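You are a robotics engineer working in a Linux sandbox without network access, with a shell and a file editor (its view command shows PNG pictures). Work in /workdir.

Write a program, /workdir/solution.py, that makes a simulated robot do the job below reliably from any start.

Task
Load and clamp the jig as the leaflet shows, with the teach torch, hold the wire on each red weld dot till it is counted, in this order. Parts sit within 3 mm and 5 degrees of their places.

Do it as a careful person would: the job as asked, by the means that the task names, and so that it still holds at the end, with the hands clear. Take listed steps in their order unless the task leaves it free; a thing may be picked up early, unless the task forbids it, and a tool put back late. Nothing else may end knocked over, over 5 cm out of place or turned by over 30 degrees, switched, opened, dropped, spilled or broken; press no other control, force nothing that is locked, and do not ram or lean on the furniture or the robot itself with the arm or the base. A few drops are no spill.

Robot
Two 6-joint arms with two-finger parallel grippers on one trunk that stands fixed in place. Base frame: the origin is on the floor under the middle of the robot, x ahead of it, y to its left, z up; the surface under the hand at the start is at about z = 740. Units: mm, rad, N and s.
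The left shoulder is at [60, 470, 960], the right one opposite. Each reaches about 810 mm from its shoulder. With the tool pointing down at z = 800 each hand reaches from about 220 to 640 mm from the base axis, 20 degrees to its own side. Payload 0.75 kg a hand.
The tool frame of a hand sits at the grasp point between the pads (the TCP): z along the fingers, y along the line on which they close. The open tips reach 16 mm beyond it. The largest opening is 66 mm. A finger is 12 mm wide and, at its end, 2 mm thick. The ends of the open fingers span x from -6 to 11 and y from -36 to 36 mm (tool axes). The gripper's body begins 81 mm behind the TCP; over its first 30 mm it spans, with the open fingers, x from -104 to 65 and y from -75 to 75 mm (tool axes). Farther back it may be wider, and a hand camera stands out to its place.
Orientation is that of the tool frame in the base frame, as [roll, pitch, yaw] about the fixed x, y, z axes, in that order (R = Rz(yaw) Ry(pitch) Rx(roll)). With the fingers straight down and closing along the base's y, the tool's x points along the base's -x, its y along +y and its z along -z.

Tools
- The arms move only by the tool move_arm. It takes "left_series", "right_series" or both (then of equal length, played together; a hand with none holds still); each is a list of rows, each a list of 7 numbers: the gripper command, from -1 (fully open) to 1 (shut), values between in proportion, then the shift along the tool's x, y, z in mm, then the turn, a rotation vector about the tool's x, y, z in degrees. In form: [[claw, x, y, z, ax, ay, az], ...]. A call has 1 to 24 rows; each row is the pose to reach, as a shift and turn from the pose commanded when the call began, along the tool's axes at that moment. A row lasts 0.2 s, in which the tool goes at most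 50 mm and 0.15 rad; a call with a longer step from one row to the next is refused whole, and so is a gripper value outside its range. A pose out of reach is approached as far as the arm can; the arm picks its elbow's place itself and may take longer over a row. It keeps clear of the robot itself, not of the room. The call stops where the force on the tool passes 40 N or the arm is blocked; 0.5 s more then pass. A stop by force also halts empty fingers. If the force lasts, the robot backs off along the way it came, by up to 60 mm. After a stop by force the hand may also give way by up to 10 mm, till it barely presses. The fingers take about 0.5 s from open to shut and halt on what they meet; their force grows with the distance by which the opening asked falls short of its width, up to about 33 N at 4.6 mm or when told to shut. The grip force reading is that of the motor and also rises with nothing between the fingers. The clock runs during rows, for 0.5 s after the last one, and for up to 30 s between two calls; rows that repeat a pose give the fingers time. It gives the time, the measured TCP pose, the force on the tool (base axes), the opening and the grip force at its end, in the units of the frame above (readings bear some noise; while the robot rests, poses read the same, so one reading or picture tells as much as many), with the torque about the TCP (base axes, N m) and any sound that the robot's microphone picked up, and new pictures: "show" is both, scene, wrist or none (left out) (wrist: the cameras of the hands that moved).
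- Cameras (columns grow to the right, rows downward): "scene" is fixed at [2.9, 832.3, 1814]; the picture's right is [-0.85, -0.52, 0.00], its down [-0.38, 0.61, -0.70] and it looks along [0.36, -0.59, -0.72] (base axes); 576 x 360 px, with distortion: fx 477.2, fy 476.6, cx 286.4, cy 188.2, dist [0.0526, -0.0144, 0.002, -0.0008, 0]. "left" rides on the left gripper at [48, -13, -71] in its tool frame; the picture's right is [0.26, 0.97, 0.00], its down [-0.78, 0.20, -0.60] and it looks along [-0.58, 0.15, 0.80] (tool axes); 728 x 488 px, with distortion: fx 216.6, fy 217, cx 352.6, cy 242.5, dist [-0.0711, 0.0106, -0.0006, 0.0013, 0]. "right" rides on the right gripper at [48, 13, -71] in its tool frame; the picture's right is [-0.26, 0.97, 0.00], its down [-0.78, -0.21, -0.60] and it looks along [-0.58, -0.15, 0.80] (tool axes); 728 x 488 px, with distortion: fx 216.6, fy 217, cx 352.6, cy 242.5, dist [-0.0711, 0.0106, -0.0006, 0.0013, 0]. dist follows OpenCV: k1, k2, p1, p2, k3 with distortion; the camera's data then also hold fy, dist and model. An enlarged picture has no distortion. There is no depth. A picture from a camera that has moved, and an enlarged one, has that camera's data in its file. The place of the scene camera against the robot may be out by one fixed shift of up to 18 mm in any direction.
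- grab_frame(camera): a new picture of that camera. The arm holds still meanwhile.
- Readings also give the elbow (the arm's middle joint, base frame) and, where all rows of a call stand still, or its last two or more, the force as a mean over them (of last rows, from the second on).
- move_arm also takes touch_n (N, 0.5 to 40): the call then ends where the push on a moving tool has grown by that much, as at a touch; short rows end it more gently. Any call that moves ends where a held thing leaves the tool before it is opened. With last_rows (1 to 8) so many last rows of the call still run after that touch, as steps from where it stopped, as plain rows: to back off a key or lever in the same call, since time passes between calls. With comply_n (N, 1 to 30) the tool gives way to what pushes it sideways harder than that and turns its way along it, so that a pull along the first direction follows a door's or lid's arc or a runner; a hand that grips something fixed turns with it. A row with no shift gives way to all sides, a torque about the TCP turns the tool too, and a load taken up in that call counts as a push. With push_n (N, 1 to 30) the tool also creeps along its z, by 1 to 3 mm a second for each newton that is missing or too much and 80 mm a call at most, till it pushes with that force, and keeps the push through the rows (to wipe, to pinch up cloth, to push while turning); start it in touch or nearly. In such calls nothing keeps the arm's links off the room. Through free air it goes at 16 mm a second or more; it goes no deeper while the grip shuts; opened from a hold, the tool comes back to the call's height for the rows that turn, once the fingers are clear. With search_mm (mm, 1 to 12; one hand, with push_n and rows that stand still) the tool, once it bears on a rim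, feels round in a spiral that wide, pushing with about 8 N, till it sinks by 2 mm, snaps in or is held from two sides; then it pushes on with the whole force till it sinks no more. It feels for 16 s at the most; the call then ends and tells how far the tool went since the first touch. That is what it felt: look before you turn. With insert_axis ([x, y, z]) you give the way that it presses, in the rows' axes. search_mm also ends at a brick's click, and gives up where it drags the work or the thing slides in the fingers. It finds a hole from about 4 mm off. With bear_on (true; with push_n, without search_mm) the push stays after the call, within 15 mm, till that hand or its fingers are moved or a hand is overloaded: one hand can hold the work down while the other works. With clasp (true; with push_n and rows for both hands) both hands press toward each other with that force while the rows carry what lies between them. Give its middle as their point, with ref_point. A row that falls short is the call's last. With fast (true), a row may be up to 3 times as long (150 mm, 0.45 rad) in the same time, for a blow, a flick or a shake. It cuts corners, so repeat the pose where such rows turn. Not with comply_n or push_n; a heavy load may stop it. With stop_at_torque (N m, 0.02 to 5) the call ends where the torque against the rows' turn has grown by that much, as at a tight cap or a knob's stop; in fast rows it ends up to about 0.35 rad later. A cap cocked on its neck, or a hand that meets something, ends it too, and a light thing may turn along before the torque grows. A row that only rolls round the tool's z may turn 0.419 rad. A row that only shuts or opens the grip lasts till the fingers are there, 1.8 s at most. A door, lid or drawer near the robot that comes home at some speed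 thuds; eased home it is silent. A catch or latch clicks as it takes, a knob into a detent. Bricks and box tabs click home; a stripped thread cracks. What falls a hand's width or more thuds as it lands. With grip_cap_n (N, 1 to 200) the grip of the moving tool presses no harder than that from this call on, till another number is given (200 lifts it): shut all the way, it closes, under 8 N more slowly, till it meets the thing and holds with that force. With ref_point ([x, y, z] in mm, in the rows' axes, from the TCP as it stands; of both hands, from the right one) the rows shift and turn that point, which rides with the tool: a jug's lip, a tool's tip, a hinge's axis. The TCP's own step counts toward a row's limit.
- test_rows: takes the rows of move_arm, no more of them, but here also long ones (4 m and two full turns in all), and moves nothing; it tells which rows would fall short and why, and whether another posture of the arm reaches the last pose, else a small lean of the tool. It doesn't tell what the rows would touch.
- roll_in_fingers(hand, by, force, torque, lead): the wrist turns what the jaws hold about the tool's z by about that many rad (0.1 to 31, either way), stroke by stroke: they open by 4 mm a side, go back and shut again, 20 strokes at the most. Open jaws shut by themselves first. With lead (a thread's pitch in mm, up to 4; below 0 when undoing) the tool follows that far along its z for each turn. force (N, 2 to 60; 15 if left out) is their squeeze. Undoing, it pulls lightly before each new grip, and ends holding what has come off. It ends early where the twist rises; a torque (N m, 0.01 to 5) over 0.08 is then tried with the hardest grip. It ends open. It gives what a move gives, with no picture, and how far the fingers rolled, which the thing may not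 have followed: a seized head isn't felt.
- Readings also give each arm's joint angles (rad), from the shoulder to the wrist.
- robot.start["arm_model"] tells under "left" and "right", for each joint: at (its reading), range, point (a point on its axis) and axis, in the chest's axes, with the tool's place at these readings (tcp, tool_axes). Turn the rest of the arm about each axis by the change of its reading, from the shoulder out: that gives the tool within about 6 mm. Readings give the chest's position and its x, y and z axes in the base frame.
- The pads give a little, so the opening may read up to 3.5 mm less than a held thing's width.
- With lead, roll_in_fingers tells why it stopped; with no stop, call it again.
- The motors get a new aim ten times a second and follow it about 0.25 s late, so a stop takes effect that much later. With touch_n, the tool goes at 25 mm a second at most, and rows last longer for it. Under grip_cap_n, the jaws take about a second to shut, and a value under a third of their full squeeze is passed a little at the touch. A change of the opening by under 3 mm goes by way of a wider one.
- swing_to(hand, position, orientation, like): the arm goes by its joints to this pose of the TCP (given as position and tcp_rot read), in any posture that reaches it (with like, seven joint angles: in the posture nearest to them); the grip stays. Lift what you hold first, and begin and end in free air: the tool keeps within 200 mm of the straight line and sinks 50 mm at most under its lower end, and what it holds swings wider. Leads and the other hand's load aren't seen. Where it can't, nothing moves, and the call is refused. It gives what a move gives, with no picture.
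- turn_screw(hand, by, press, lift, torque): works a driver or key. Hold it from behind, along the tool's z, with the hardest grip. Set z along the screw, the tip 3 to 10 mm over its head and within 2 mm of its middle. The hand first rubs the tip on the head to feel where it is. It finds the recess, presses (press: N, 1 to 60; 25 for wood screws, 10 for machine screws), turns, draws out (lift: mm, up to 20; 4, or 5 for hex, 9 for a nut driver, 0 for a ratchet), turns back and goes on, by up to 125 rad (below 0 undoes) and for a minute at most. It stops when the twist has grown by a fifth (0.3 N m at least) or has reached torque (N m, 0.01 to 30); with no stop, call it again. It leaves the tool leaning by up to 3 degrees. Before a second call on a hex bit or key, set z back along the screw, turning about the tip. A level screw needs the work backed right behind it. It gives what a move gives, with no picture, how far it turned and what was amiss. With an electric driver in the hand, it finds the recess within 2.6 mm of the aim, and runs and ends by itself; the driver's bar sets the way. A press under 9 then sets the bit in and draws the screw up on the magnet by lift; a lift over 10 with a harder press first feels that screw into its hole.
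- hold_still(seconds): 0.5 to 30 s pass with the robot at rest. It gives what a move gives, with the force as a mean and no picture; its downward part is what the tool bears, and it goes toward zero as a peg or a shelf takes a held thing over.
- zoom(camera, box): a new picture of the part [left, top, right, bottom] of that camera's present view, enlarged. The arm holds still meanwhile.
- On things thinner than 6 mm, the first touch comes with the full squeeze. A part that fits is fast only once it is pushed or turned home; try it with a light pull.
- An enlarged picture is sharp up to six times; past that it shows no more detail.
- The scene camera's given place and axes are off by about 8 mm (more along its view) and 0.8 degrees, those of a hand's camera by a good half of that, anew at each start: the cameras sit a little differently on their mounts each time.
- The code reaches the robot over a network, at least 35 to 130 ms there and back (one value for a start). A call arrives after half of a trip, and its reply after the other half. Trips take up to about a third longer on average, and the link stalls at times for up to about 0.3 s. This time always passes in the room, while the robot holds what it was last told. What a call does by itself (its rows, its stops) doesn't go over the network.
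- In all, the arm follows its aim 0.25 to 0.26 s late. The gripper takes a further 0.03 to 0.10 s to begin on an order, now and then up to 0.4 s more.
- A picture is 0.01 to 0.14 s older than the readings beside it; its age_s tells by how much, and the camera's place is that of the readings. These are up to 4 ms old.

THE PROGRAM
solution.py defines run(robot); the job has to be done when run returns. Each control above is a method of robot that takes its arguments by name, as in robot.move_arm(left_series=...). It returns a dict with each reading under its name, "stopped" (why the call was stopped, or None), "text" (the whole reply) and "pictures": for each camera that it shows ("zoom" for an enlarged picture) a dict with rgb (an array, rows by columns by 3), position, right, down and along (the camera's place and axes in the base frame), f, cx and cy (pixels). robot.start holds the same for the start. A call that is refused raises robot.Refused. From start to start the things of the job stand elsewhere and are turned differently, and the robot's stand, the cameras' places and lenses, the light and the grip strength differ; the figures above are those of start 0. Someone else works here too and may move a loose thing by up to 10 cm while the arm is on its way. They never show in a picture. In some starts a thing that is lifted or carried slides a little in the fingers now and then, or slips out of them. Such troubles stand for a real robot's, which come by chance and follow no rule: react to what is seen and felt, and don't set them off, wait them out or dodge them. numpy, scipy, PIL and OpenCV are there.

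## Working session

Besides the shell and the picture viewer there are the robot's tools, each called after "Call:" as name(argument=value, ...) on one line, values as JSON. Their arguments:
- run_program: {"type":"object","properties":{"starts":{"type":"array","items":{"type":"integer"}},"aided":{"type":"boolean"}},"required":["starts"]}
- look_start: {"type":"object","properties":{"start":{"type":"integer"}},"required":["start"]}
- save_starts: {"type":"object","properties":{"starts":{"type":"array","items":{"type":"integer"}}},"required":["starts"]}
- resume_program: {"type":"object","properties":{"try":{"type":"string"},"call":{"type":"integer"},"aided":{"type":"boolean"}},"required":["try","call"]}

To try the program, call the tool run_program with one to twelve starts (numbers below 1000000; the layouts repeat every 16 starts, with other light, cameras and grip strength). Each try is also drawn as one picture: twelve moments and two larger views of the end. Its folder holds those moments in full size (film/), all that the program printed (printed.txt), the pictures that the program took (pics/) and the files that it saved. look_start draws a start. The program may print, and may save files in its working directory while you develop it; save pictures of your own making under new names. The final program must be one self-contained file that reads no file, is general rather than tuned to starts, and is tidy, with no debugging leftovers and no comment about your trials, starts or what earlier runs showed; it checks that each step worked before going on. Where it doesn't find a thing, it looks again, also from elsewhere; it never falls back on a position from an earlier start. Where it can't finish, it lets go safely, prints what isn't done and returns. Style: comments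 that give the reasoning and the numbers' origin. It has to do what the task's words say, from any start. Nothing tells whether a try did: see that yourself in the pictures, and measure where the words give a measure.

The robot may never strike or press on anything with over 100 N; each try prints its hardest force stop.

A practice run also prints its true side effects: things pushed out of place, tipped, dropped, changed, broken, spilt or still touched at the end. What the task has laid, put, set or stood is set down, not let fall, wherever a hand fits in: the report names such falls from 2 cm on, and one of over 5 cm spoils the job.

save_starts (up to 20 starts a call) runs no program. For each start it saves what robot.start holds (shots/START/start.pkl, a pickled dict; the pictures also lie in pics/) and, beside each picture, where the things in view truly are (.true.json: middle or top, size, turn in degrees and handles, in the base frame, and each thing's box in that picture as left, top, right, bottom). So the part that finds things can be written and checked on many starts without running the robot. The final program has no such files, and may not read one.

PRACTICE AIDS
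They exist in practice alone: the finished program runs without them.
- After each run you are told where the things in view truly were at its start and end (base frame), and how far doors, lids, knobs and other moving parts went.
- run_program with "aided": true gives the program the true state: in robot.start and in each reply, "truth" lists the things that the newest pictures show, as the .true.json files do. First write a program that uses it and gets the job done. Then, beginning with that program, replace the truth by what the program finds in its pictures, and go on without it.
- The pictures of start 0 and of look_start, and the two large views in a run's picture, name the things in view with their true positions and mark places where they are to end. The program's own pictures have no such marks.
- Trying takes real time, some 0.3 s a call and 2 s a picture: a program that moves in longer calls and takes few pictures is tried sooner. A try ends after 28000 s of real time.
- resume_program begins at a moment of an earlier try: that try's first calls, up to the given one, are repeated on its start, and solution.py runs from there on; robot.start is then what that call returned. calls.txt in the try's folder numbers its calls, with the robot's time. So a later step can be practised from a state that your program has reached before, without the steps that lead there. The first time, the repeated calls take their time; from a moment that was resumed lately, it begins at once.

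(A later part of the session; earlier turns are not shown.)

```bash
cd /workdir; cat src/p5_arm.py; cat dev/mock.py
```

```text
# ------------------------------------------------------------------ an arm

class Trouble(Exception):
    """A step that did not work, and what was seen or felt."""


# The links as robot.start['arm_model'] gives them: waist, shoulder, elbow, roll, pitch, roll.
SHOULDERS = {'left': shift(60, 470, 960), 'right': shift(60, -470, 960)}
LINKS = [(shift(), 'z'), (shift(), 'y'), (shift(59.55, 0, 300), 'y'),
         (shift(z=200), 'z'), (shift(z=100), 'y'), (shift(z=199.7), 'z')]
# Rough masses (kg) and their places on links 1 to 5: only the shape of the sag matters.
MASSES = [(0.8, (20, 0, 200)), (0.32, (0, 0, 105)), (0.41, (0, 0, 51)), (0.12, (0, 0, 50)),
          (0.6, (-15, 0, -105))]
# Within the joints' ranges. The shoulder takes no command beyond 66.5 degrees and sags a little more,
# near a straight elbow friction reads as a crash, and near a straight wrist the two rolls spin.
LOWEST = np.array([-120, -60, 33, -150, 8, -171.0])
HIGHEST = np.array([120, 67, 150, 150, 122, 171.0])
# How far each joint rests from its command after moving backward (first row) and forward.
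FRICTION = np.array([[0.12, 2.4, 0.6, 0.1, 0.1, 0.0], [-0.1, 0.25, 0.1, -0.1, -0.1, -0.2]])
# The plate under the arms, in the robot's frame, with the margin that test_rows asks of a hand.
STAND = box((-250, 178), (-700, 700), (780, 838), spacing=200)
FULL_SQUEEZE = 200  # N: as a cap on the grip, this lifts it
# What may be wrong in the readings, as standard deviations: the shoulder's pose, the joints' zeros,
# their sag per N m, their gain per radian, the tool's pose, and a rest that holds only nearby.
ERRORS = np.array([[15, 15, 6, 0.4, 0.4, 0.1], [1, 1.2, 1.2, 2, 1.5, 3.5], [0.01, 0.2, 0.3, 1, 0.8, 2],
                   [0.2, 0.8, 0.4, 0.3, 0.3, 0.1], [1, 1, 1, 0.3, 0.3, 0.3],
                   [0.5, 0.5, 0.5, 0.12, 0.12, 0.1]])


def link_poses(q):
    turns = [link @ turn(axis, q[..., k]) for k, (link, axis) in enumerate(LINKS)]
    return list(itertools.accumulate(turns, np.matmul))


def joint_angles(T):
    """The inverse of link_poses, elbow up. Out of reach, the arm points toward the pose."""
    wrist = T[..., :3, 3] - 199.7 * T[..., :3, 2]
    upper, crank = np.hypot(59.55, 300), np.degrees(np.arctan2(59.55, 300))
    bend = np.arccos(np.clip((length(wrist) ** 2 - upper ** 2 - 300 ** 2) / (600 * upper), -1,
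                             np.cos(np.radians(LOWEST[2] - 7 - crank))))
    waist, elbow = heading(wrist), np.degrees(bend) + crank
    shoulder = tilt(unit(wrist)) - crank - np.degrees(np.arctan2(np.sin(bend), upper / 300 + np.cos(bend)))
    rest = turn('y', -shoulder - elbow) @ turn('z', -waist) @ T
    return np.stack([waist, shoulder, elbow, heading(rest[..., 2]), tilt(rest[..., 2]),
                     heading(rest[..., 2, :2] * (-1, 1))], -1)


def within_range(q):
    return ((q >= LOWEST) & (q <= HIGHEST)).all(-1)


def subdivide(corners, pace=1.0):
    """Joint angles, one set a row, along straight legs: about 30 mm or 7 degrees a row."""
    path = []
    for a, b in zip(corners, corners[1:]):
        n = int(np.max(abs(b - a) / (3.5, 3, 4, 7, 6, 7)) / pace) + 1
        path += [a + (b - a) * k / n for k in range(1, n + 1)]
    return path


def in_hops(corners):
    """The same way in small hops, so that shoulder and elbow always turn alike, and turn back together."""
    both, hops = np.array([0, 1, 1, 0, 0, 0]), corners[:1]
    for end in subdivide(corners, 2):
        top = np.where(both, np.minimum(hops[-1], end) - 1.5, (hops[-1] + end) / 2)
        hops += [hops[-1] - 0.1 * both, top, top + 0.1 * both, end]
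    return hops


class Arm:
    """One arm, moved by its joints in the jig's frame and calibrated by a Kalman filter."""

    def __init__(self, robot, name):
        self.robot, self.name = robot, name
        self.shoulder = SHOULDERS[name]  # in the jig's frame, once the jig is found
        self.errors, self.spread = np.zeros(ERRORS.size), sigmas(*ERRORS.ravel())
        self.held, self.grip = None, None  # the thing in the hand, and the tool's pose in its frame
        self.unreached = []  # the poses that the hand has failed to get to
        self.read(robot.start)
        self.opening = min(self.gap, 66)
        self.aim, self.goal = self.q, self.q  # the command, and where it was to bring the joints
        self.lag = FRICTION.copy()
        self.mount = self.find_mount(View(robot.start['pictures'][name]))

    def take_command(self):
        """Rows count from the commanded pose, which no reading gives: so command a known one."""
        self.aim = self.goal = self.q
        try:
            self.read(self.robot.swing_to(hand=self.name, position=self.reply[self.name + '_position'],
                                          orientation=self.reply[self.name + '_tcp_rot'],
                                          like=self.reply[self.name + '_joint angles']))
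        except self.robot.Refused:
            self.aim = self.q - FRICTION.mean(0)
        self.lag = FRICTION.copy()

    def read(self, reply):
        self.reply, self.gap = reply, reply[self.name + '_opening']
        self.reading = shift(*reply[self.name + '_position'])
        self.reading[:3, :3] = Rotation.from_euler('xyz', reply[self.name + '_tcp_rot']).as_matrix()
        # The pose reads finer than the joints do.
        self.q = joint_angles(inverse(SHOULDERS[self.name]) @ self.reading)

    def find_mount(self, view):
        """The camera's pose on the tool, from where the fingers show in its picture."""
        view.pose = inverse(self.reading) @ view.pose
        fingers = finger_pair(FINGER_END, self.gap)
        outline = outline_of(fingers)
        fit = match(view, outline[outline[:, 0, 2] > -20], fingers, [], view.pose,
                    sigmas(3.5, 3.5, 5, 0.5, 0.5, 0.5))
        return view.pose @ inverse(to_pose(fit.step))

    def joint_errors(self, q, errors):
        _, zero, sag, gain, _, _ = errors.reshape(6, 6)
        links, torques, moment, weight = link_poses(q), np.zeros(q.shape), 0, 0
        for k in range(5, 0, -1):
            mass, place = MASSES[k - 1]
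            moment, weight = moment + mass * links[k][..., :3, :] @ (*place, 1), weight + mass
            lever = moment - weight * links[k][..., :3, 3]
            axis = links[k][..., :3, 'xyz'.index(LINKS[k][1])]
            torques[..., k] = (np.cross(lever, (0, 0, -0.00981)) * axis).sum(-1)
        return zero + sag * torques + gain * np.radians(q - (0, 25, 75, 0, 60, 0))

    def pose_at(self, q, errors=None):
        errors = self.errors if errors is None else errors
        tool = link_poses(q + self.joint_errors(q, errors))[-1]
        return self.shoulder @ to_pose(errors[:6]) @ tool @ to_pose(errors[24:30] + errors[30:])

    def joints_for(self, pose):
        errors = self.errors
        q = joint_angles(inverse(self.shoulder @ to_pose(errors[:6])) @ pose
                         @ inverse(to_pose(errors[24:30] + errors[30:])))
        return q - self.joint_errors(q - errors[6:12], errors)

    @property
    def pose(self):
        return self.pose_at(self.q)

    @property
    def stand(self):
        """The robot keeps a hand off its stand by the readings, so their error near it shifts it."""
        reading = shift(250, 0, 825) @ turn('y', 180)
        truly = self.pose_at(joint_angles(inverse(SHOULDERS[self.name]) @ reading))
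        return STAND.moved(shift(*(truly - reading)[:2, 3]))

    def place_camera(self, view):
        view.pose = self.pose @ self.mount
        view.hand = moved(finger_pair(FINGER, self.gap) + HAND_BODY[:1], self.pose)

    def calibrate(self, view, others):
        """Give a hand picture its true pose, and learn the arm's errors from it."""
        self.place_camera(view)
        hiding = others + (moved(self.held.kind.solids, self.load_pose) if self.held else [])
        expected = inverse(view.pose)

        def linearised(errors):
            steps = np.array([to_step(expected @ self.pose_at(self.q, errors + nudge) @ self.mount)
                              for nudge in np.eye(len(errors) + 1, len(errors)) * 0.01])
            return steps[-1], (steps[:-1] - steps[-1]).T * 100

        _, slope = linearised(self.errors)
        fit = locate_camera(view, hiding, slope @ self.spread @ slope.T + sigmas(1, 1, 1, 0.2, 0.2, 0.2))
        if fit:
            # Neighbouring edge samples err alike, so a picture is trusted to 0.2 mm at best.
            noise = inverse(fit.information + sigmas(*[0.02] * 6)) * 3 + sigmas(0.2, 0.2, 0.2, 0.04, 0.04, 0.04)
            errors = self.errors
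            for _ in range(3):
                step, slope = linearised(errors)
                gain = self.spread @ slope.T @ inverse(slope @ self.spread @ slope.T + noise)
                errors = self.errors + gain @ (fit.step - step + slope @ (errors - self.errors))
            self.errors, self.spread = errors, self.spread - gain @ slope @ self.spread
            self.spread = (self.spread + self.spread.T) / 2
        self.place_camera(view)
        return fit

    def forget_nearby(self, travel):
        """The error that holds only nearby fades over some 25 degrees of joint travel."""
        kept = np.r_[np.ones(30), np.full(6, np.exp(-travel / 25))]
        self.errors = self.errors * kept
        self.spread = self.spread * np.outer(kept, kept) + np.diag((1 - kept ** 2) * ERRORS.ravel() ** 2)

    def send(self, aims, **options):
        """Command these joint angles, a row each. False if the robot stopped short."""
        aims = list(aims)
        while aims:
            start, steps = inverse(link_poses(self.aim)[-1]), [np.zeros(6)]
            # A rotation vector turns over at 180 degrees, so a call ends well before that.
            while aims and len(steps) <= 24 and length(steps[-1][3:]) < 120:
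                step = to_step(start @ link_poses(aims[0])[-1])
                if (length((step - steps[-1]).reshape(2, 3)) < (48, 8.3)).all():
                    steps.append(step)
                    self.aim = aims.pop(0)
                else:
                    aims.insert(0, (self.aim + aims[0]) / 2)
            before, rows = self.q, np.insert(steps[1:], 0, 1 - self.opening / 33, axis=1).tolist()
            self.read(self.robot.move_arm(**{self.name + '_series': rows}, **({} if aims else options)))
            self.forget_nearby(length(self.q - before))
            stopped = self.reply['stopped'] or ''
            if stopped:
                self.aim = self.goal = self.q  # after a stop the command is the measured pose
            if self.held and ('left the tool' in stopped or self.gap < 4):
                raise Trouble('the %s slipped out of the fingers' % self.let_go().kind.name)
            if stopped:
                return False
        return True

    def follow(self, path, free=True):
        """Bring the joints along a path, each commanded as far beyond it as friction holds it back.

        `free` says that nothing is in touch, so that any lag is the joints' own and can be learnt.
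        """
        aims, aim, way = [], self.aim, np.full(6, -1)
        for q in path:
            moving = abs(q - self.goal) > 0.04
            way = np.where(moving, q > self.goal, way)
            aim = np.where(moving, q - self.lag[way, range(6)], aim)
            self.goal = np.where(moving, q, self.goal)
            aims.append(np.clip(aim, LOWEST - (3, 3, 7, 3, 4, 3), HIGHEST + (3, -0.5, 3, 3, 3, 3)))
        if not self.send(aims + aims[-1:]):
            return False
        for k in np.flatnonzero((way >= 0) & free):
            lag = self.lag[way[k], k] + 0.7 * (self.q[k] - self.goal[k])
            self.lag[way[k], k] = np.clip(lag, FRICTION[way[k], k] - 1.8, FRICTION[way[k], k] + 1.8)
        return True

    def line(self, start, end, pace):
        """Joint angles along a straight move of the tool, `pace` mm a row."""
        step = to_step(inverse(start) @ end)
        n = int(max(length(step[:3]), 3 * length(step[3:])) / pace) + 1
        return list(self.joints_for(np.array([start @ to_pose(step * k / n) for k in range(1, n + 1)])))

    def slide(self, pose, pace=8.0, free=True):
        self.goal = self.q
        return self.follow(self.line(self.pose, pose, pace), free)

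    def miss(self, pose, points=(FINGER_TIPS,)):
        """How far these points of the tool are from where a pose has them, in plan and upward."""
        misses = carry(self.pose, points) - carry(pose, points)
        return np.array([length(misses[:, :2]).max(), max(misses[:, 2], key=abs)])

    def reach(self, pose, tolerances, points=(FINGER_TIPS,)):
        """Move straight to a pose, and nudge the joints till the miss is within these tolerances.

        The joints stick and slip by a millimetre or two, so it is a matter of trying again.
        """
        def misses(wrist):
            return carry(self.pose_at(np.r_[self.q[:3], wrist]), points) - carry(pose, points)

        self.slide(pose)
        for tries in range(8):
            if (abs(self.miss(pose, points)) < np.multiply(tolerances, 1 + tries / 7)).all():
                return
            target, self.goal = self.joints_for(pose), self.q
            # The wrist sticks least, so it makes up for what the other joints lack, if that is little.
            wrist = least_squares(lambda wrist: np.r_[misses(wrist)[:, :2].ravel(), (wrist - target[3:]) / 3], target[3:]).x
            if abs(wrist - target[3:]).max() < 1.3 and abs(misses(wrist)[:, 2]).max() < 0.8 * tolerances[1]:
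                target = np.r_[self.q[:3], wrist]
            off = abs(target - self.q) > (0.06, 0.15, 0.15, 0.1, 0.08, 0.2)
            self.follow(subdivide([self.q, np.where(off, target, self.q)], 0.3))
        if (abs(self.miss(pose, points)) > np.add(tolerances, 3)).any():
            self.unreached.append(pose)
            raise Trouble('the %s hand does not get to where it is sent' % self.name)

    def open(self, opening, squeeze=FULL_SQUEEZE):
        """Set the fingers and wait till they are there, or have halted on something."""
        self.opening = float(np.clip(opening, 0, 66))
        for _ in range(4):
            before = self.gap
            self.send([self.aim] * (3 if squeeze == FULL_SQUEEZE else 7), grip_cap_n=squeeze)
            if abs(self.gap - self.opening) < 1.5 or abs(self.gap - before) < 0.5:
                return

    @property
    def solids(self):
        """The hand and what it holds, in the tool's frame."""
        return hand_solids(self.opening) + (moved(self.held.kind.solids, inverse(self.grip)) if self.held else [])

    @property
    def load_pose(self):
        return self.pose @ inverse(self.grip)

    def take(self, thing, pose):
        """Take a thing that was at this pose to be in the hand, whose fingers have centred it."""
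        grip = inverse(pose) @ self.pose
        axis = np.eye(3)[2 if thing.kind in PEGS else 0]
        self.held, self.grip = thing, grip @ shift(y=carry(inverse(grip), carry(grip, FINGER_TIPS) * axis)[1])

    def let_go(self):
        """Take the held thing to be no longer in the hand."""
        thing, self.held = self.held, None
        thing.put(levelled(thing.kind, self.load_pose))
        return thing
# crude kinematic mock, only to catch python errors. usage: mock.py layout mode [slip call numbers]
import sys,os; sys.path.insert(0,'/workdir/dev')
import lib as M, numpy as np, pickle, cv2
from lib import shift,turn,inverse,carry,Thing,length,Rotation
from t3 import world
class Mock:
    class Refused(Exception): pass
    def __init__(s,lay,slips=()):
        arms,s.parts,s.oth=world(lay); s.st=pickle.load(open(f'/workdir/shots/{lay}/start.pkl','rb')); s.J=M.SHOULDERS['left']@inverse(arms[0].shoulder); s.Ji=inverse(s.J)
        s.T={a.name:a.reading.copy() for a in arms}; s.gap={n:66. for n in s.T}; s.held={}; s.n=0; s.slips=slips; s.rng=np.random.default_rng(lay); s.carried=0; s.t=0
        s.mount={n:inverse(s.T[n])@M.View(s.st['pictures'][n]).pose for n in s.T}; s.start=s.rep(['left','right','scene'])
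    def rep(s,cams=(),stopped=None):
        r=dict(stopped=stopped,text='',time=s.t,pictures={c:s.pic(c) for c in cams})
        for n,T in s.T.items(): r.update({n+'_position':T[:3,3].tolist(),n+'_tcp_rot':Rotation.from_matrix(T[:3,:3]).as_euler('xyz').tolist(),n+'_opening':s.gap[n],n+'_joint angles':[0]*7,n+'_contact_force':[0,0,0],n+'_grasp_force':0})
        return r
    def pic(s,c,b=None):
        p=dict(s.st['pictures'][c]); P=M.View(p).pose if c=='scene' else s.T[c]@s.mount[c]
        p.update(position=P[:3,3],right=P[:3,0],down=P[:3,1],along=P[:3,2],dist=np.zeros(5)); h,w=p['rgb'].shape[:2]
        if b: k=w/(b[2]-b[0]); p.update(f=p['f']*k,fy=p['fy']*k,cx=(p['cx']-b[0])*k,cy=(p['cy']-b[1])*k)
        v=M.View(p); v.pose=s.Ji@P; u=np.stack(np.meshgrid(np.arange(w),np.arange(h)),-1); R=(np.dstack([(u-v.middle)/v.focal,np.ones((h,w))])@v.pose[:3,:3].T).astype(np.float32)
        Z=np.full((h,w),1e9,np.float32); im=np.full((h,w,3),70.,np.float32)
        col={M.BRASS:(200,150,30),M.DARK:(62,62,66),M.BLUE:(50,110,230),M.RED:(210,30,30),M.SLATE:(80,100,125)}
        it=[(x,None,(190,150,100) if x is M.BENCH_TOP else (80,100,125) if x in M.FIXED[-3:] else None) for x in M.FIXED]+[(x,t,None) for t in s.parts+s.oth for x in t.solids]
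        if c!='scene': it+=[(x,None,(25,25,25)) for x in M.moved(M.finger_pair(M.FINGER,s.gap[c])+M.finger_pair(M.FINGER_END,s.gap[c]),s.Ji@s.T[c])]
        for x,t,k in it:
            front=carry(inverse(v.pose),x.points)[:,2]>5
            if not front.any(): continue
            px=v.project(x.points); lo,hi=(np.clip(px.min(0)-8,0,v.size).astype(int),np.clip(px.max(0)+9,0,v.size).astype(int)) if front.all() else ((0,0),v.size)
            sl=np.s_[lo[1]:hi[1],lo[0]:hi[0]]; r=R[sl]
            if not r.size: continue
            rate=r@x.planes[:,:3].T.astype(np.float32)+1e-9; cr=-(x.planes@np.r_[v.eye,1]).astype(np.float32)/rate; en=np.where(rate<0,cr,-1e9); t0=en.max(-1); hit=(t0<np.where(rate>0,cr,1e9).min(-1))&(t0>0)&(t0<Z[sl])
            nz=x.planes[en.argmax(-1)[hit],2][:,None]; k=k or (col.get(tuple(x.outline[0,4])) if len(x.outline) else None)
            C=np.array(k)*(.55+.45*np.maximum(nz,0)**3) if k else np.array((110,88,65))+np.array((100,122,145))*np.maximum(nz,0)**3
            if t and t.kind in M.BARS+(M.BUSH,):
                L=carry(inverse(t.pose),v.eye+r[hit]*t0[hit,None]); X,Y,Zz=abs(L[:,0]),L[:,1],L[:,2]
                C[(np.hypot(X-82*(t.kind is M.RAIL),Y)<{M.RAIL:6.3,M.BUSH:3.8}.get(t.kind,5.3))&(abs(Zz)>11.9)]=35
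                if t.kind is M.MARKED: C[(Zz>12.4)&((np.hypot(X-40.5,Y)<3.5)|(abs(X-33)<1)&(abs(Y)<9))]=(210,30,30)
            im[sl][hit]=C; Z[sl][hit]=t0[hit]
        p['rgb']=np.clip(cv2.GaussianBlur(im,(0,0),.7)+s.rng.normal(0,1.5,(h,w,1)),0,255).astype(np.uint8); return p
    def drop(s,n):
        t,_=s.held.pop(n)
        if t.kind in(M.LEVER,M.TORCH): return
        near=[p for k,p in M.SLOTS if k is t.kind and M.distance_between(k,t.pose,p)<9]; t.put(near[0] if near else M.rested(t.kind,M.levelled(t.kind,t.pose))); return t
    def move_arm(s,show=None,**kw):
        n='left' if 'left_series' in kw else 'right'; rows=np.array(kw[n+'_series']); assert 1<=len(rows)<=24 and abs(rows[:,0]).max()<=1; s.t+=len(rows)*.2+.5
        P=[np.eye(4)]+[M.to_pose(r[1:]) for r in rows]
        for a,b in zip(P,P[1:]): d=M.to_step(inverse(a)@b); assert length(d[:3])<=50 and length(d[3:])<=8.59,d
        s.T[n]=s.T[n]@P[-1]; T=s.Ji@s.T[n]; o=33*(1-rows[-1,0]); stop=None
        if n in s.held:
            t,g=s.held[n]
            if t.kind is M.LEVER: q=M.QUADRANTS[s.oth.index(t)]; t.put(min(M.lever_pose(q,np.arange(101)),key=lambda L:length(carry(L,g)-carry(T,(3.5,0,12)))))
            else: t.put(T@g)
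            s.carried+=len(rows)>12
            if o>0: s.drop(n)
            elif len(rows)>12 and s.carried in s.slips and t in s.parts: t.put(t.pose@turn('x',90)); s.drop(n); stop='the held thing left the tool'
        elif o==0 and s.gap[n]>0:
            c=carry(T,(3.5,0,12)); t,x=min(((t,x) for t in s.parts+s.oth for x in t.solids),key=lambda p:p[1].distance(c))
            if x.distance(c)<1: s.held[n]=(t,carry(inverse(t.pose),c) if t.kind is M.LEVER else inverse(T)@t.pose); s.gap[n]=17 if t.kind is M.LEVER else (x.distance(c+np.outer(np.arange(-33,33,.5),T[:3,1]))<0).sum()/2
        if n not in s.held: s.gap[n]=o
        return s.rep([n] if show else [],stop)
    def swing_to(s,**kw): return s.rep()
    def hold_still(s,seconds): s.t+=seconds; return s.rep()
    def grab_frame(s,camera): return s.rep([camera])
    def zoom(s,camera,box): r=s.rep(); r['pictures']['zoom']=s.pic(camera,box); return r
if __name__=='__main__':
    d='/tmp/mock'+sys.argv[1]; os.makedirs(d,exist_ok=True); os.chdir(d); os.system('rm -f dump.pkl')
    r=Mock(int(sys.argv[1]),[int(x) for x in sys.argv[3:]]); G={'__name__':'sol'}; exec(compile(open('/workdir/solution.py').read(),'/workdir/solution.py','exec'),G)
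    if 'L' not in sys.argv[2] and 'E' not in sys.argv[2]: r.parts=[Thing(k,p) for k,p in M.SLOTS]
    if 'STATE' in G: G['STATE']['mode']=sys.argv[2]
    got=set()
    def rc(c,a):
        if a.name in r.held:
            d=length(M.DOTS-(r.oth[4].pose@M.WIRE)[:3,3])
            if d.min()<3: got.add(d.argmin())
        return len(got)
    G['read_count']=rc
    G['run'](r); print('end',[min(round(M.distance_between(k,t.pose,p)) for t in r.parts if t.kind is k) for k,p in M.SLOTS],round(r.t))
```

```bash
cd /workdir; dev/build drops
```

```text
(no output)
```

Call:
run_program(starts=[161,164,166,169,171,172,173], aided=true)

```text
start 161: the program ran to its end; ended at 1385 s after 755 calls; force stops 1, the hardest at 40 N; side effects: none; picture: runs/024_start161/film.png
truly, at the start (base frame, mm): long frame rail middle [583.0, 271.0, 752.0], turned 23.0 degrees; long frame rail middle [483.0, 82.0, 752.0], turned 1.0 degrees; marked cross tube middle [393.0, 156.0, 752.0], turned 50.0 degrees; plain cross tube middle [452.0, 15.0, 752.0], turned -13.0 degrees; marked cross tube middle [603.0, 169.0, 752.0], turned 9.0 degrees; weld bush middle [524.0, -615.0, 758.0], turned -160.0 degrees; weld bush middle [575.0, -218.0, 774.0], turned -69.0 degrees; weld bush middle [477.0, -245.0, 774.0], turned -41.0 degrees; weld bush middle [536.0, -150.0, 765.0], turned 87.0 degrees; locating pin middle [369.0, -471.0, 769.0], turned -47.0 degrees; locating pin middle [608.0, -629.0, 769.0], turned 36.0 degrees; locating pin middle [699.0, -281.0, 769.0], turned 69.0 degrees; teach torch middle [545.0, -535.0, 816.0], turned -180.0 degrees; small weld jig middle [530.0, -190.0, 770.0], turned -90.0 degrees; first jig toggle clamp middle [408.0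, -148.0, 795.0], turned to 100.0 degrees (shut 0.0, open 100.0); second jig toggle clamp middle [408.0, -232.0, 795.0], turned to 100.0 degrees (shut 0.0, open 100.0)
truly, at the end (base frame, mm): long frame rail middle [472.0, -191.0, 768.0], turned 90.0 degrees; long frame rail middle [588.0, -189.0, 768.0], turned 90.0 degrees; marked cross tube middle [530.0, -308.0, 768.0], turned 180.0 degrees; plain cross tube middle [530.0, -190.0, 768.0], turned 180.0 degrees; marked cross tube middle [529.0, -72.0, 768.0], turned 180.0 degrees; weld bush middle [473.0, -273.0, 775.0], turned -110.0 degrees; weld bush middle [472.0, -108.0, 775.0], turned -174.0 degrees; weld bush middle [587.0, -272.0, 775.0], turned 29.0 degrees; weld bush middle [587.0, -107.0, 775.0], turned -28.0 degrees; locating pin middle [530.0, -190.0, 773.0], turned 93.0 degrees; locating pin middle [530.0, -308.0, 773.0], turned -120.0 degrees; locating pin middle [530.0, -73.0, 773.0], turned 120.0 degrees; teach torch middle [545.0, -535.0, 816.0], turned -180.0 degrees; small weld jig middle [530.0, -190.0, 770.0], turned -90.0 degrees; second jig toggle clamp middle [408.0, -232.0, 795.0], turned to 100.0 degrees (shut 0.0, open 100.0); first jig toggle clamp middle [408.0, -148.0, 795.0], turned to 100.0 degrees (shut 0.0, open 100.0)
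truly, parts that move: first jig toggle clamp turns from 0 (shut) to 100 (open) degrees: 100 at the start, 100 to 100 on the way, 100 at the end; second jig toggle clamp turns from 0 (shut) to 100 (open) degrees: 100 at the start, 100 to 100 on the way, 100 at the end; fourth jig toggle clamp turns from 0 (shut) to 100 (open) degrees: 100 at the start, 100 to 100 on the way, 100 at the end; third jig toggle clamp turns from 0 (shut) to 100 (open) degrees: 100 at the start, 100 to 100 on the way, 100 at the end

start 164: the program ran to its end; ended at 898 s after 532 calls; force stops 0; side effects: none; picture: runs/024_start164/film.png
truly, at the start (base frame, mm): long frame rail middle [517.0, 77.0, 752.0], turned 2.0 degrees; long frame rail middle [473.0, 147.0, 752.0], turned 2.0 degrees; marked cross tube middle [322.0, 211.0, 752.0], turned 19.0 degrees; plain cross tube middle [564.0, 248.0, 752.0], turned -167.0 degrees; marked cross tube middle [440.0, 272.0, 752.0], turned 133.0 degrees; weld bush middle [414.0, -544.0, 758.0], turned 75.0 degrees; weld bush middle [439.0, -139.0, 774.0], turned -126.0 degrees; weld bush middle [336.0, -238.0, 758.0], turned 171.0 degrees; weld bush middle [483.0, -423.0, 758.0], turned -104.0 degrees; locating pin middle [515.0, -375.0, 772.0], turned -90.0 degrees; locating pin middle [723.0, -385.0, 769.0], turned 179.0 degrees; locating pin middle [676.0, -205.0, 769.0], turned 116.0 degrees; teach torch middle [495.0, -485.0, 816.0], turned -180.0 degrees; small weld jig middle [480.0, -140.0, 770.0], turned -90.0 degrees; first jig toggle clamp middle [358.0, -98.0, 795.0], turned to 100.0 degrees (shut 0.0, open 100.0); second jig toggle clamp middle [358.0, -182.0, 795.0], turned to 100.0 degrees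 (shut 0.0, open 100.0)
truly, at the end (base frame, mm): long frame rail middle [538.0, -140.0, 768.0], turned 90.0 degrees; long frame rail middle [422.0, -140.0, 768.0], turned -90.0 degrees; marked cross tube middle [480.0, -22.0, 768.0], turned -180.0 degrees; plain cross tube middle [480.0, -140.0, 768.0], turned 0.0 degrees; marked cross tube middle [480.0, -257.0, 768.0], turned -180.0 degrees; weld bush middle [422.0, -222.0, 775.0], turned 158.0 degrees; weld bush middle [538.0, -57.0, 775.0], turned 137.0 degrees; weld bush middle [423.0, -58.0, 775.0], turned -44.0 degrees; weld bush middle [538.0, -221.0, 775.0], turned -35.0 degrees; locating pin middle [480.0, -140.0, 773.0], turned -60.0 degrees; locating pin middle [480.0, -257.0, 773.0], turned 121.0 degrees; locating pin middle [480.0, -22.0, 773.0], turned 166.0 degrees; teach torch middle [495.0, -485.0, 816.0], turned -180.0 degrees; small weld jig middle [480.0, -140.0, 770.0], turned -90.0 degrees; second jig toggle clamp middle [358.0, -182.0, 795.0], turned to 100.0 degrees (shut 0.0, open 100.0); first jig toggle clamp middle [358.0, -98.0, 795.0], turned to 100.0 degrees (shut 0.0, open 100.0)
truly, parts that move: first jig toggle clamp turns from 0 (shut) to 100 (open) degrees: 100 at the start, 100 to 100 on the way, 100 at the end; second jig toggle clamp turns from 0 (shut) to 100 (open) degrees: 100 at the start, 100 to 100 on the way, 100 at the end; fourth jig toggle clamp turns from 0 (shut) to 100 (open) degrees: 100 at the start, 100 to 100 on the way, 100 at the end; third jig toggle clamp turns from 0 (shut) to 100 (open) degrees: 100 at the start, 100 to 100 on the way, 100 at the end

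start 166: the program ran to its end; ended at 1113 s after 428 calls; force stops 0; side effects: none; picture: runs/024_start166/film.png
truly, at the start (base frame, mm): long frame rail middle [495.0, 132.0, 752.0], turned -3.0 degrees; long frame rail middle [473.0, 204.0, 752.0], turned -11.0 degrees; marked cross tube middle [427.0, 380.0, 752.0], turned 41.0 degrees; plain cross tube middle [553.0, 358.0, 752.0], turned -123.0 degrees; marked cross tube middle [660.0, 298.0, 752.0], turned 153.0 degrees; weld bush middle [546.0, -72.0, 774.0], turned 96.0 degrees; weld bush middle [517.0, -155.0, 774.0], turned 90.0 degrees; weld bush middle [529.0, -215.0, 774.0], turned -20.0 degrees; weld bush middle [470.0, -175.0, 774.0], turned 27.0 degrees; locating pin middle [353.0, -279.0, 769.0], turned -159.0 degrees; locating pin middle [703.0, -176.0, 769.0], turned 155.0 degrees; locating pin middle [735.0, -250.0, 769.0], turned 8.0 degrees; teach torch middle [545.0, -435.0, 816.0], turned -180.0 degrees; small weld jig middle [530.0, -90.0, 770.0], turned -90.0 degrees; first jig toggle clamp middle [408.0, -48.0, 795.0], turned to 100.0 degrees (shut 0.0, open 100.0); second jig toggle clamp middle [408.0, -132.0, 795.0], turned to 100.0 degrees (shut 0.0, open 100.0)
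truly, at the end (base frame, mm): long frame rail middle [588.0, -90.0, 768.0], turned -90.0 degrees; marked cross tube middle [427.0, 380.0, 752.0], turned 41.0 degrees; plain cross tube middle [553.0, 358.0, 752.0], turned -123.0 degrees; marked cross tube middle [660.0, 298.0, 752.0], turned 153.0 degrees; weld bush middle [375.0, 203.0, 749.0], turned -131.0 degrees; weld bush middle [365.0, -178.0, 758.0], turned -42.0 degrees; weld bush middle [367.0, -224.0, 758.0], turned 46.0 degrees; weld bush middle [365.0, -88.0, 758.0], turned -1.0 degrees; locating pin middle [353.0, -279.0, 769.0], turned -159.0 degrees; locating pin middle [703.0, -176.0, 769.0], turned 155.0 degrees; locating pin middle [735.0, -250.0, 769.0], turned 8.0 degrees; teach torch middle [545.0, -435.0, 816.0], turned -180.0 degrees; small weld jig middle [530.0, -90.0, 770.0], turned -90.0 degrees; second jig toggle clamp middle [408.0, -132.0, 795.0], turned to 100.0 degrees (shut 0.0, open 100.0); first jig toggle clamp middle [408.0, -48.0, 795.0], turned to 100.0 degrees (shut 0.0, open 100.0)
truly, parts that move: first jig toggle clamp turns from 0 (shut) to 100 (open) degrees: 100 at the start, 100 to 100 on the way, 100 at the end; second jig toggle clamp turns from 0 (shut) to 100 (open) degrees: 100 at the start, 100 to 100 on the way, 100 at the end; fourth jig toggle clamp turns from 0 (shut) to 100 (open) degrees: 100 at the start, 100 to 100 on the way, 100 at the end; third jig toggle clamp turns from 0 (shut) to 100 (open) degrees: 100 at the start, 100 to 100 on the way, 100 at the end

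start 169: the program ran to its end; ended at 948 s after 560 calls; force stops 0; side effects: none; picture: runs/024_start169/film.png
truly, at the start (base frame, mm): long frame rail middle [319.0, -128.0, 752.0], turned 95.0 degrees; long frame rail middle [405.0, 316.0, 752.0], turned -139.0 degrees; marked cross tube middle [627.0, 55.0, 752.0], turned 100.0 degrees; plain cross tube middle [609.0, 252.0, 752.0], turned -130.0 degrees; marked cross tube middle [383.0, 74.0, 752.0], turned 17.0 degrees; weld bush middle [492.0, -128.0, 774.0], turned -113.0 degrees; weld bush middle [383.0, -218.0, 774.0], turned -131.0 degrees; weld bush middle [684.0, -224.0, 758.0], turned -121.0 degrees; weld bush middle [333.0, -302.0, 758.0], turned -15.0 degrees; locating pin middle [643.0, -78.0, 769.0], turned 149.0 degrees; locating pin middle [539.0, -330.0, 769.0], turned -98.0 degrees; teach torch middle [495.0, -485.0, 816.0], turned -180.0 degrees; small weld jig middle [480.0, -140.0, 770.0], turned -90.0 degrees; first jig toggle clamp middle [358.0, -98.0, 795.0], turned to 99.6 degrees (shut 0.0, open 100.0); second jig toggle clamp middle [358.0, -182.0, 795.0], turned to 99.6 degrees (shut 0.0, open 100.0); third jig toggle clamp middle [602.0, -98.0, 795.0], turned to 100.0 degrees (shut 0.0, open 100.0)
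truly, at the end (base frame, mm): long frame rail middle [538.0, -139.0, 768.0], turned 90.0 degrees; long frame rail middle [423.0, -139.0, 768.0], turned -90.0 degrees; marked cross tube middle [481.0, -257.0, 768.0], turned 0.0 degrees; plain cross tube middle [480.0, -140.0, 768.0], turned 0.0 degrees; marked cross tube middle [479.0, -22.0, 768.0], turned 0.0 degrees; weld bush middle [422.0, -58.0, 775.0], turned -159.0 degrees; weld bush middle [538.0, -57.0, 775.0], turned 157.0 degrees; weld bush middle [423.0, -221.0, 775.0], turned -170.0 degrees; weld bush middle [538.0, -221.0, 775.0], turned 16.0 degrees; locating pin middle [480.0, -23.0, 773.0], turned 130.0 degrees; locating pin middle [480.0, -140.0, 773.0], turned 113.0 degrees; locating pin middle [480.0, -257.0, 773.0], turned 7.0 degrees; teach torch middle [495.0, -485.0, 816.0], turned -180.0 degrees; small weld jig middle [480.0, -140.0, 770.0], turned -90.0 degrees; second jig toggle clamp middle [358.0, -182.0, 795.0], turned to 100.0 degrees (shut 0.0, open 100.0); first jig toggle clamp middle [358.0, -98.0, 795.0], turned to 99.8 degrees (shut 0.0, open 100.0)
truly, parts that move: first jig toggle clamp turns from 0 (shut) to 100 (open) degrees: 99.6 at the start, 99.6 to 99.8 on the way, 99.8 at the end; second jig toggle clamp turns from 0 (shut) to 100 (open) degrees: 99.6 at the start, 99.6 to 100 on the way, 100 at the end; third jig toggle clamp turns from 0 (shut) to 100 (open) degrees: 100 at the start, 100 to 100 on the way, 100 at the end; fourth jig toggle clamp turns from 0 (shut) to 100 (open) degrees: 100 at the start, 100 to 100 on the way, 100 at the end

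start 171: the program ran to its end; ended at 602 s after 323 calls; force stops 0; side effects: none; picture: runs/024_start171/film.png
truly, at the start (base frame, mm): long frame rail middle [555.0, -17.0, 752.0], turned -180.0 degrees; long frame rail middle [428.0, 68.0, 752.0], turned 9.0 degrees; marked cross tube middle [305.0, -140.0, 752.0], turned -91.0 degrees; plain cross tube middle [397.0, 222.0, 752.0], turned -115.0 degrees; marked cross tube middle [496.0, 182.0, 752.0], turned -79.0 degrees; weld bush middle [478.0, -443.0, 758.0], turned -170.0 degrees; weld bush middle [312.0, -558.0, 758.0], turned -162.0 degrees; weld bush middle [671.0, -358.0, 749.0], turned -4.0 degrees; locating pin middle [391.0, -527.0, 769.0], turned -128.0 degrees; locating pin middle [695.0, -328.0, 769.0], turned -64.0 degrees; locating pin middle [371.0, -659.0, 769.0], turned -117.0 degrees; teach torch middle [495.0, -585.0, 816.0], turned -180.0 degrees; small weld jig middle [480.0, -240.0, 770.0], turned -90.0 degrees; first jig toggle clamp middle [358.0, -198.0, 795.0], turned to 100.0 degrees (shut 0.0, open 100.0); second jig toggle clamp middle [358.0, -282.0, 795.0], turned to 100.0 degrees (shut 0.0, open 100.0); fourth jig toggle clamp middle [602.0, -282.0, 795.0], turned to 100.0 degrees (shut 0.0, open 100.0)
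truly, at the end (base frame, mm): long frame rail middle [612.0, -117.0, 767.0], turned 44.0 degrees; long frame rail middle [428.0, 68.0, 752.0], turned 9.0 degrees; marked cross tube middle [305.0, -140.0, 752.0], turned -91.0 degrees; plain cross tube middle [397.0, 222.0, 752.0], turned -115.0 degrees; marked cross tube middle [496.0, 182.0, 752.0], turned -79.0 degrees; weld bush middle [478.0, -443.0, 758.0], turned -170.0 degrees; weld bush middle [312.0, -558.0, 758.0], turned -162.0 degrees; weld bush middle [386.0, 1.0, 758.0], turned -134.0 degrees; weld bush middle [671.0, -358.0, 749.0], turned -4.0 degrees; locating pin middle [391.0, -527.0, 769.0], turned -128.0 degrees; locating pin middle [695.0, -328.0, 769.0], turned -64.0 degrees; locating pin middle [371.0, -659.0, 769.0], turned -117.0 degrees; teach torch middle [495.0, -585.0, 816.0], turned -180.0 degrees; small weld jig middle [480.0, -240.0, 770.0], turned -90.0 degrees; first jig toggle clamp middle [358.0, -198.0, 795.0], turned to 100.0 degrees (shut 0.0, open 100.0); second jig toggle clamp middle [358.0, -282.0, 795.0], turned to 100.0 degrees (shut 0.0, open 100.0)
truly, parts that move: first jig toggle clamp turns from 0 (shut) to 100 (open) degrees: 100 at the start, 100 to 100 on the way, 100 at the end; second jig toggle clamp turns from 0 (shut) to 100 (open) degrees: 100 at the start, 100 to 100 on the way, 100 at the end; fourth jig toggle clamp turns from 0 (shut) to 100 (open) degrees: 100 at the start, 100 to 100 on the way, 100 at the end; third jig toggle clamp turns from 0 (shut) to 100 (open) degrees: 100 at the start, 100 to 100 on the way, 100 at the end

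start 172: the program ran to its end; ended at 1379 s after 587 calls; force stops 0; side effects: none; picture: runs/024_start172/film.png
truly, at the start (base frame, mm): long frame rail middle [492.0, 119.0, 752.0], turned 5.0 degrees; long frame rail middle [415.0, 376.0, 752.0], turned -52.0 degrees; marked cross tube middle [477.0, 208.0, 752.0], turned -23.0 degrees; plain cross tube middle [571.0, 325.0, 752.0], turned 118.0 degrees; marked cross tube middle [627.0, 201.0, 752.0], turned -159.0 degrees; weld bush middle [510.0, -156.0, 774.0], turned -59.0 degrees; weld bush middle [559.0, -170.0, 774.0], turned -158.0 degrees; weld bush middle [661.0, -223.0, 758.0], turned 58.0 degrees; weld bush middle [442.0, -13.0, 774.0], turned -80.0 degrees; locating pin middle [401.0, -358.0, 769.0], turned -22.0 degrees; locating pin middle [376.0, -250.0, 769.0], turned -11.0 degrees; locating pin middle [358.0, -293.0, 769.0], turned 28.0 degrees; teach torch middle [545.0, -435.0, 816.0], turned -180.0 degrees; small weld jig middle [530.0, -90.0, 770.0], turned -90.0 degrees; first jig toggle clamp middle [408.0, -48.0, 795.0], turned to 100.0 degrees (shut 0.0, open 100.0); second jig toggle clamp middle [408.0, -132.0, 795.0], turned to 100.0 degrees (shut 0.0, open 100.0)
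truly, at the end (base frame, mm): long frame rail middle [588.0, -89.0, 768.0], turned 90.0 degrees; long frame rail middle [472.0, -90.0, 768.0], turned 90.0 degrees; marked cross tube middle [530.0, 27.0, 768.0], turned 180.0 degrees; plain cross tube middle [531.0, -89.0, 768.0], turned 0.0 degrees; marked cross tube middle [366.0, 45.0, 784.0], turned -3.0 degrees; weld bush middle [361.0, -76.0, 749.0], turned -160.0 degrees; weld bush middle [364.0, -178.0, 758.0], turned -31.0 degrees; weld bush middle [661.0, -223.0, 758.0], turned 58.0 degrees; weld bush middle [366.0, -2.0, 758.0], turned -109.0 degrees; locating pin middle [401.0, -358.0, 769.0], turned -22.0 degrees; locating pin middle [376.0, -250.0, 769.0], turned -11.0 degrees; locating pin middle [358.0, -293.0, 769.0], turned 28.0 degrees; teach torch middle [545.0, -435.0, 816.0], turned -180.0 degrees; small weld jig middle [530.0, -90.0, 770.0], turned -90.0 degrees; second jig toggle clamp middle [408.0, -132.0, 795.0], turned to 100.0 degrees (shut 0.0, open 100.0); first jig toggle clamp middle [408.0, -48.0, 795.0], turned to 100.0 degrees (shut 0.0, open 100.0)
truly, parts that move: first jig toggle clamp turns from 0 (shut) to 100 (open) degrees: 100 at the start, 100 to 100 on the way, 100 at the end; second jig toggle clamp turns from 0 (shut) to 100 (open) degrees: 100 at the start, 100 to 100 on the way, 100 at the end; fourth jig toggle clamp turns from 0 (shut) to 100 (open) degrees: 100 at the start, 100 to 100 on the way, 100 at the end; third jig toggle clamp turns from 0 (shut) to 100 (open) degrees: 100 at the start, 100 to 100 on the way, 100 at the end

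start 173: the program ran to its end; ended at 1059 s after 601 calls; force stops 0; side effects: none; picture: runs/024_start173/film.png
truly, at the start (base frame, mm): long frame rail middle [523.0, 283.0, 752.0], turned -173.0 degrees; long frame rail middle [450.0, 382.0, 752.0], turned -5.0 degrees; marked cross tube middle [295.0, 220.0, 752.0], turned 110.0 degrees; plain cross tube middle [648.0, 409.0, 752.0], turned -161.0 degrees; marked cross tube middle [348.0, 476.0, 752.0], turned -89.0 degrees; weld bush middle [648.0, -141.0, 749.0], turned 0.0 degrees; weld bush middle [342.0, -85.0, 758.0], turned 43.0 degrees; weld bush middle [556.0, -87.0, 774.0], turned 83.0 degrees; weld bush middle [426.0, -233.0, 758.0], turned -168.0 degrees; locating pin middle [648.0, -331.0, 769.0], turned 30.0 degrees; locating pin middle [642.0, -90.0, 769.0], turned -151.0 degrees; locating pin middle [460.0, -344.0, 769.0], turned -50.0 degrees; teach torch middle [495.0, -285.0, 816.0], turned -180.0 degrees; small weld jig middle [480.0, 60.0, 770.0], turned -90.0 degrees; first jig toggle clamp middle [358.0, 102.0, 795.0], turned to 100.0 degrees (shut 0.0, open 100.0); second jig toggle clamp middle [358.0, 18.0, 795.0], turned to 100.0 degrees (shut 0.0, open 100.0)
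truly, at the end (base frame, mm): long frame rail middle [537.0, 59.0, 768.0], turned 90.0 degrees; long frame rail middle [422.0, 60.0, 768.0], turned 90.0 degrees; marked cross tube middle [480.0, 178.0, 768.0], turned 180.0 degrees; plain cross tube middle [480.0, 60.0, 768.0], turned 180.0 degrees; marked cross tube middle [480.0, -58.0, 768.0], turned -180.0 degrees; weld bush middle [422.0, -23.0, 775.0], turned -37.0 degrees; weld bush middle [422.0, 141.0, 775.0], turned -83.0 degrees; weld bush middle [537.0, 142.0, 775.0], turned 158.0 degrees; weld bush middle [537.0, -22.0, 775.0], turned -31.0 degrees; locating pin middle [480.0, -58.0, 773.0], turned 61.0 degrees; locating pin middle [480.0, 178.0, 773.0], turned 40.0 degrees; locating pin middle [480.0, 60.0, 773.0], turned -98.0 degrees; teach torch middle [495.0, -285.0, 816.0], turned -180.0 degrees; small weld jig middle [480.0, 60.0, 770.0], turned -90.0 degrees; first jig toggle clamp middle [358.0, 102.0, 795.0], turned to 100.0 degrees (shut 0.0, open 100.0); second jig toggle clamp middle [358.0, 18.0, 795.0], turned to 100.0 degrees (shut 0.0, open 100.0)
truly, parts that move: first jig toggle clamp turns from 0 (shut) to 100 (open) degrees: 100 at the start, 100 to 100 on the way, 100 at the end; second jig toggle clamp turns from 0 (shut) to 100 (open) degrees: 100 at the start, 100 to 100 on the way, 100 at the end; third jig toggle clamp turns from 0 (shut) to 100 (open) degrees: 100 at the start, 100 to 100 on the way, 100 at the end; fourth jig toggle clamp turns from 0 (shut) to 100 (open) degrees: 100 at the start, 100 to 100 on the way, 100 at the end
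```

```bash
cd /workdir/dev; for s in 166 171; do echo == $s; ./lg ../runs/024_start$s | cut -c1-220 | awk '/DROP/{f=1} f' | grep -v -E ' (grip|seat|exam) c' | head -70; done
```

```text
== 166
127 DROP rail [-115 78 920]
129 !! heard: thud, thud {'heard': 'thud, thud'}
130 PRINT Trying again: the rail slipped out of the fingers.
158 MOVE rail [-57 293 752] tilt 0 l-0@0 -> [-180 255 752] cost 19
182 reach 9 [2.9 6] [-46 31 103 -2 46 42]
182 PRINT Trying again: the left hand does not get to where it is sent.
188 spot left c(0.83 0.2) zooms 1 ra[-208 253]T[.1 .5 .5] 90/0
202 MOVE rail [-208 253 752] tilt 90 l+90@-15 -> [-180 195 870] cost 18
222 MOVE rail [-180 195 870] tilt 90 r-48@-45 -> [58 0 768] cost 8
228 spot right c(0.65 0.5) zooms 1 bu[-160 297]T[.4 .4 -.3] 80/80
425 PRINT Stopped: no picture shows the next rail.
428 PRINT Not done: loading the jig, shutting the clamps, teaching the weld dots.
428 END 1112.9 [16 4 1 0 0 1 0 0 1] 79 684 MB

== 171
64 DROP rail [6 15 999]
65 !! heard: thud {'heard': 'thud'}
67 PRINT Trying again: the rail slipped out of the fingers.
72 spot right c(0.77 0.2) zooms 1 ra[133 122]T[1.2 -.9 -1.8] 6/0
72 MOVE rail [133 122 765] tilt 6 r-35@15 -> [-21 204 752] cost 18
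77 spot right c(- 0.0) zooms 2
77 PRINT Trying again: the rail is not where it was.
81 spot right c(0.76 0.2) zooms 1
84 spot right c(0.73 0.1) zooms 1 ra[132 122]T[0 -.8 .5] 8/0
84 MOVE rail [132 122 768] tilt 8 r-35@15 -> [-21 204 752] cost 19
89 spot right c(- 0.0) zooms 1
89 PRINT Trying again: the rail is not where it was.
93 spot right c(0.74 0.4) zooms 1 ra[129 120]T[-3.1 -2.9 6] 94/0
93 MOVE rail [129 120 773] tilt 94 r-90@15 -> [-21 240 870] cost 19
98 spot right c(- 0.0) zooms 1
98 PRINT Trying again: the rail is not where it was.
102 spot right c(0.74 0.3) zooms 1
105 spot right c(0.74 0.5) zooms 1 ra[132 122]T[.1 -1 .5] 8/0
105 MOVE rail [132 122 767] tilt 8 r-35@15 -> [-21 204 752] cost 19
111 spot right c(- 0.0) zooms 2
111 PRINT Trying again: the rail is not where it was.
116 spot right c(0.75 0.1) zooms 2
119 spot right c(0.75 0.1) zooms 1 ra[132 122]T[.2 -.8 .3] 8/0
119 MOVE rail [132 122 767] tilt 8 r-35@15 -> [-21 204 752] cost 19
125 spot right c(- 0.0) zooms 2
125 PRINT Trying again: the rail is not where it was.
129 spot right c(0.76 0.1) zooms 1
132 spot right c(0.74 0.1) zooms 1 ra[132 122]T[.1 -.8 .5] 8/0
132 MOVE rail [132 122 768] tilt 8 r-35@15 -> [-21 204 752] cost 19
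138 spot right c(- 0.0) zooms 2
138 PRINT Trying again: the rail is not where it was.
142 spot right c(0.75 0.2) zooms 1
145 spot right c(0.75 0.3) zooms 1 ra[132 122]T[.1 -.8 .4] 8/0
145 MOVE rail [132 122 767] tilt 8 r-35@15 -> [-21 204 752] cost 19
151 spot right c(- 0.0) zooms 2
151 PRINT Trying again: the rail is not where it was.
156 spot right c(0.76 0.2) zooms 2
159 spot right c(0.74 0.1) zooms 1 ra[132 122]T[-.1 -1 .6] 8/0
159 MOVE rail [132 122 768] tilt 8 r-35@15 -> [-21 204 752] cost 19
165 spot right c(- 0.0) zooms 2
165 PRINT Trying again: the rail is not where it was.
169 spot right c(0.75 0.1) zooms 1
172 spot right c(0.74 0.1) zooms 1 ra[132 122]T[.2 -.9 .3] 8/0
172 MOVE rail [132 122 767] tilt 8 r-35@15 -> [-21 204 752] cost 19
178 spot right c(- 0.0) zooms 2
178 PRINT Trying again: the rail is not where it was.
183 spot right c(0.76 0.0) zooms 2
186 spot right c(0.73 0.1) zooms 1 ra[132 122]T[.2 -1 0] 7/0
186 MOVE rail [132 122 767] tilt 7 r-35@15 -> [-21 204 752] cost 19
191 spot right c(- 0.0) zooms 1
191 PRINT Trying again: the rail is not where it was.
195 spot right c(0.75 0.1) zooms 1
198 spot right c(0.73 0.1) zooms 1 ra[132 122]T[.1 -.9 .2] 8/0
198 MOVE rail [132 122 767] tilt 8 r-35@15 -> [-21 204 752] cost 19
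204 spot right c(- 0.0) zooms 2
204 PRINT Trying again: the rail is not where it was.
208 spot right c(0.76 0.2) zooms 1
211 spot right c(0.74 0.1) zooms 1 ra[132 122]T[-.1 -.9 .4] 8/0
211 MOVE rail [132 122 767] tilt 8 r-35@15 -> [-21 204 752] cost 19
217 spot right c(- 0.0) zooms 2
217 PRINT Trying again: the rail is not where it was.
222 spot right c(0.75 0.1) zooms 2
225 spot right c(0.75 0.1) zooms 1 ra[132 122]T[0 -.8 .4] 8/0
225 MOVE rail [132 122 767] tilt 8 r-35@15 -> [-21 204 752] cost 19
231 spot right c(- 0.0) zooms 2
231 PRINT Trying again: the rail is not where it was.
236 spot right c(0.74 0.2) zooms 2
239 spot right c(0.74 0.2) zooms 1 ra[132 122]T[.1 -1 .5] 8/0
239 MOVE rail [132 122 767] tilt 8 r-35@15 -> [-21 204 752] cost 19
244 spot right c(- 0.0) zooms 1
```

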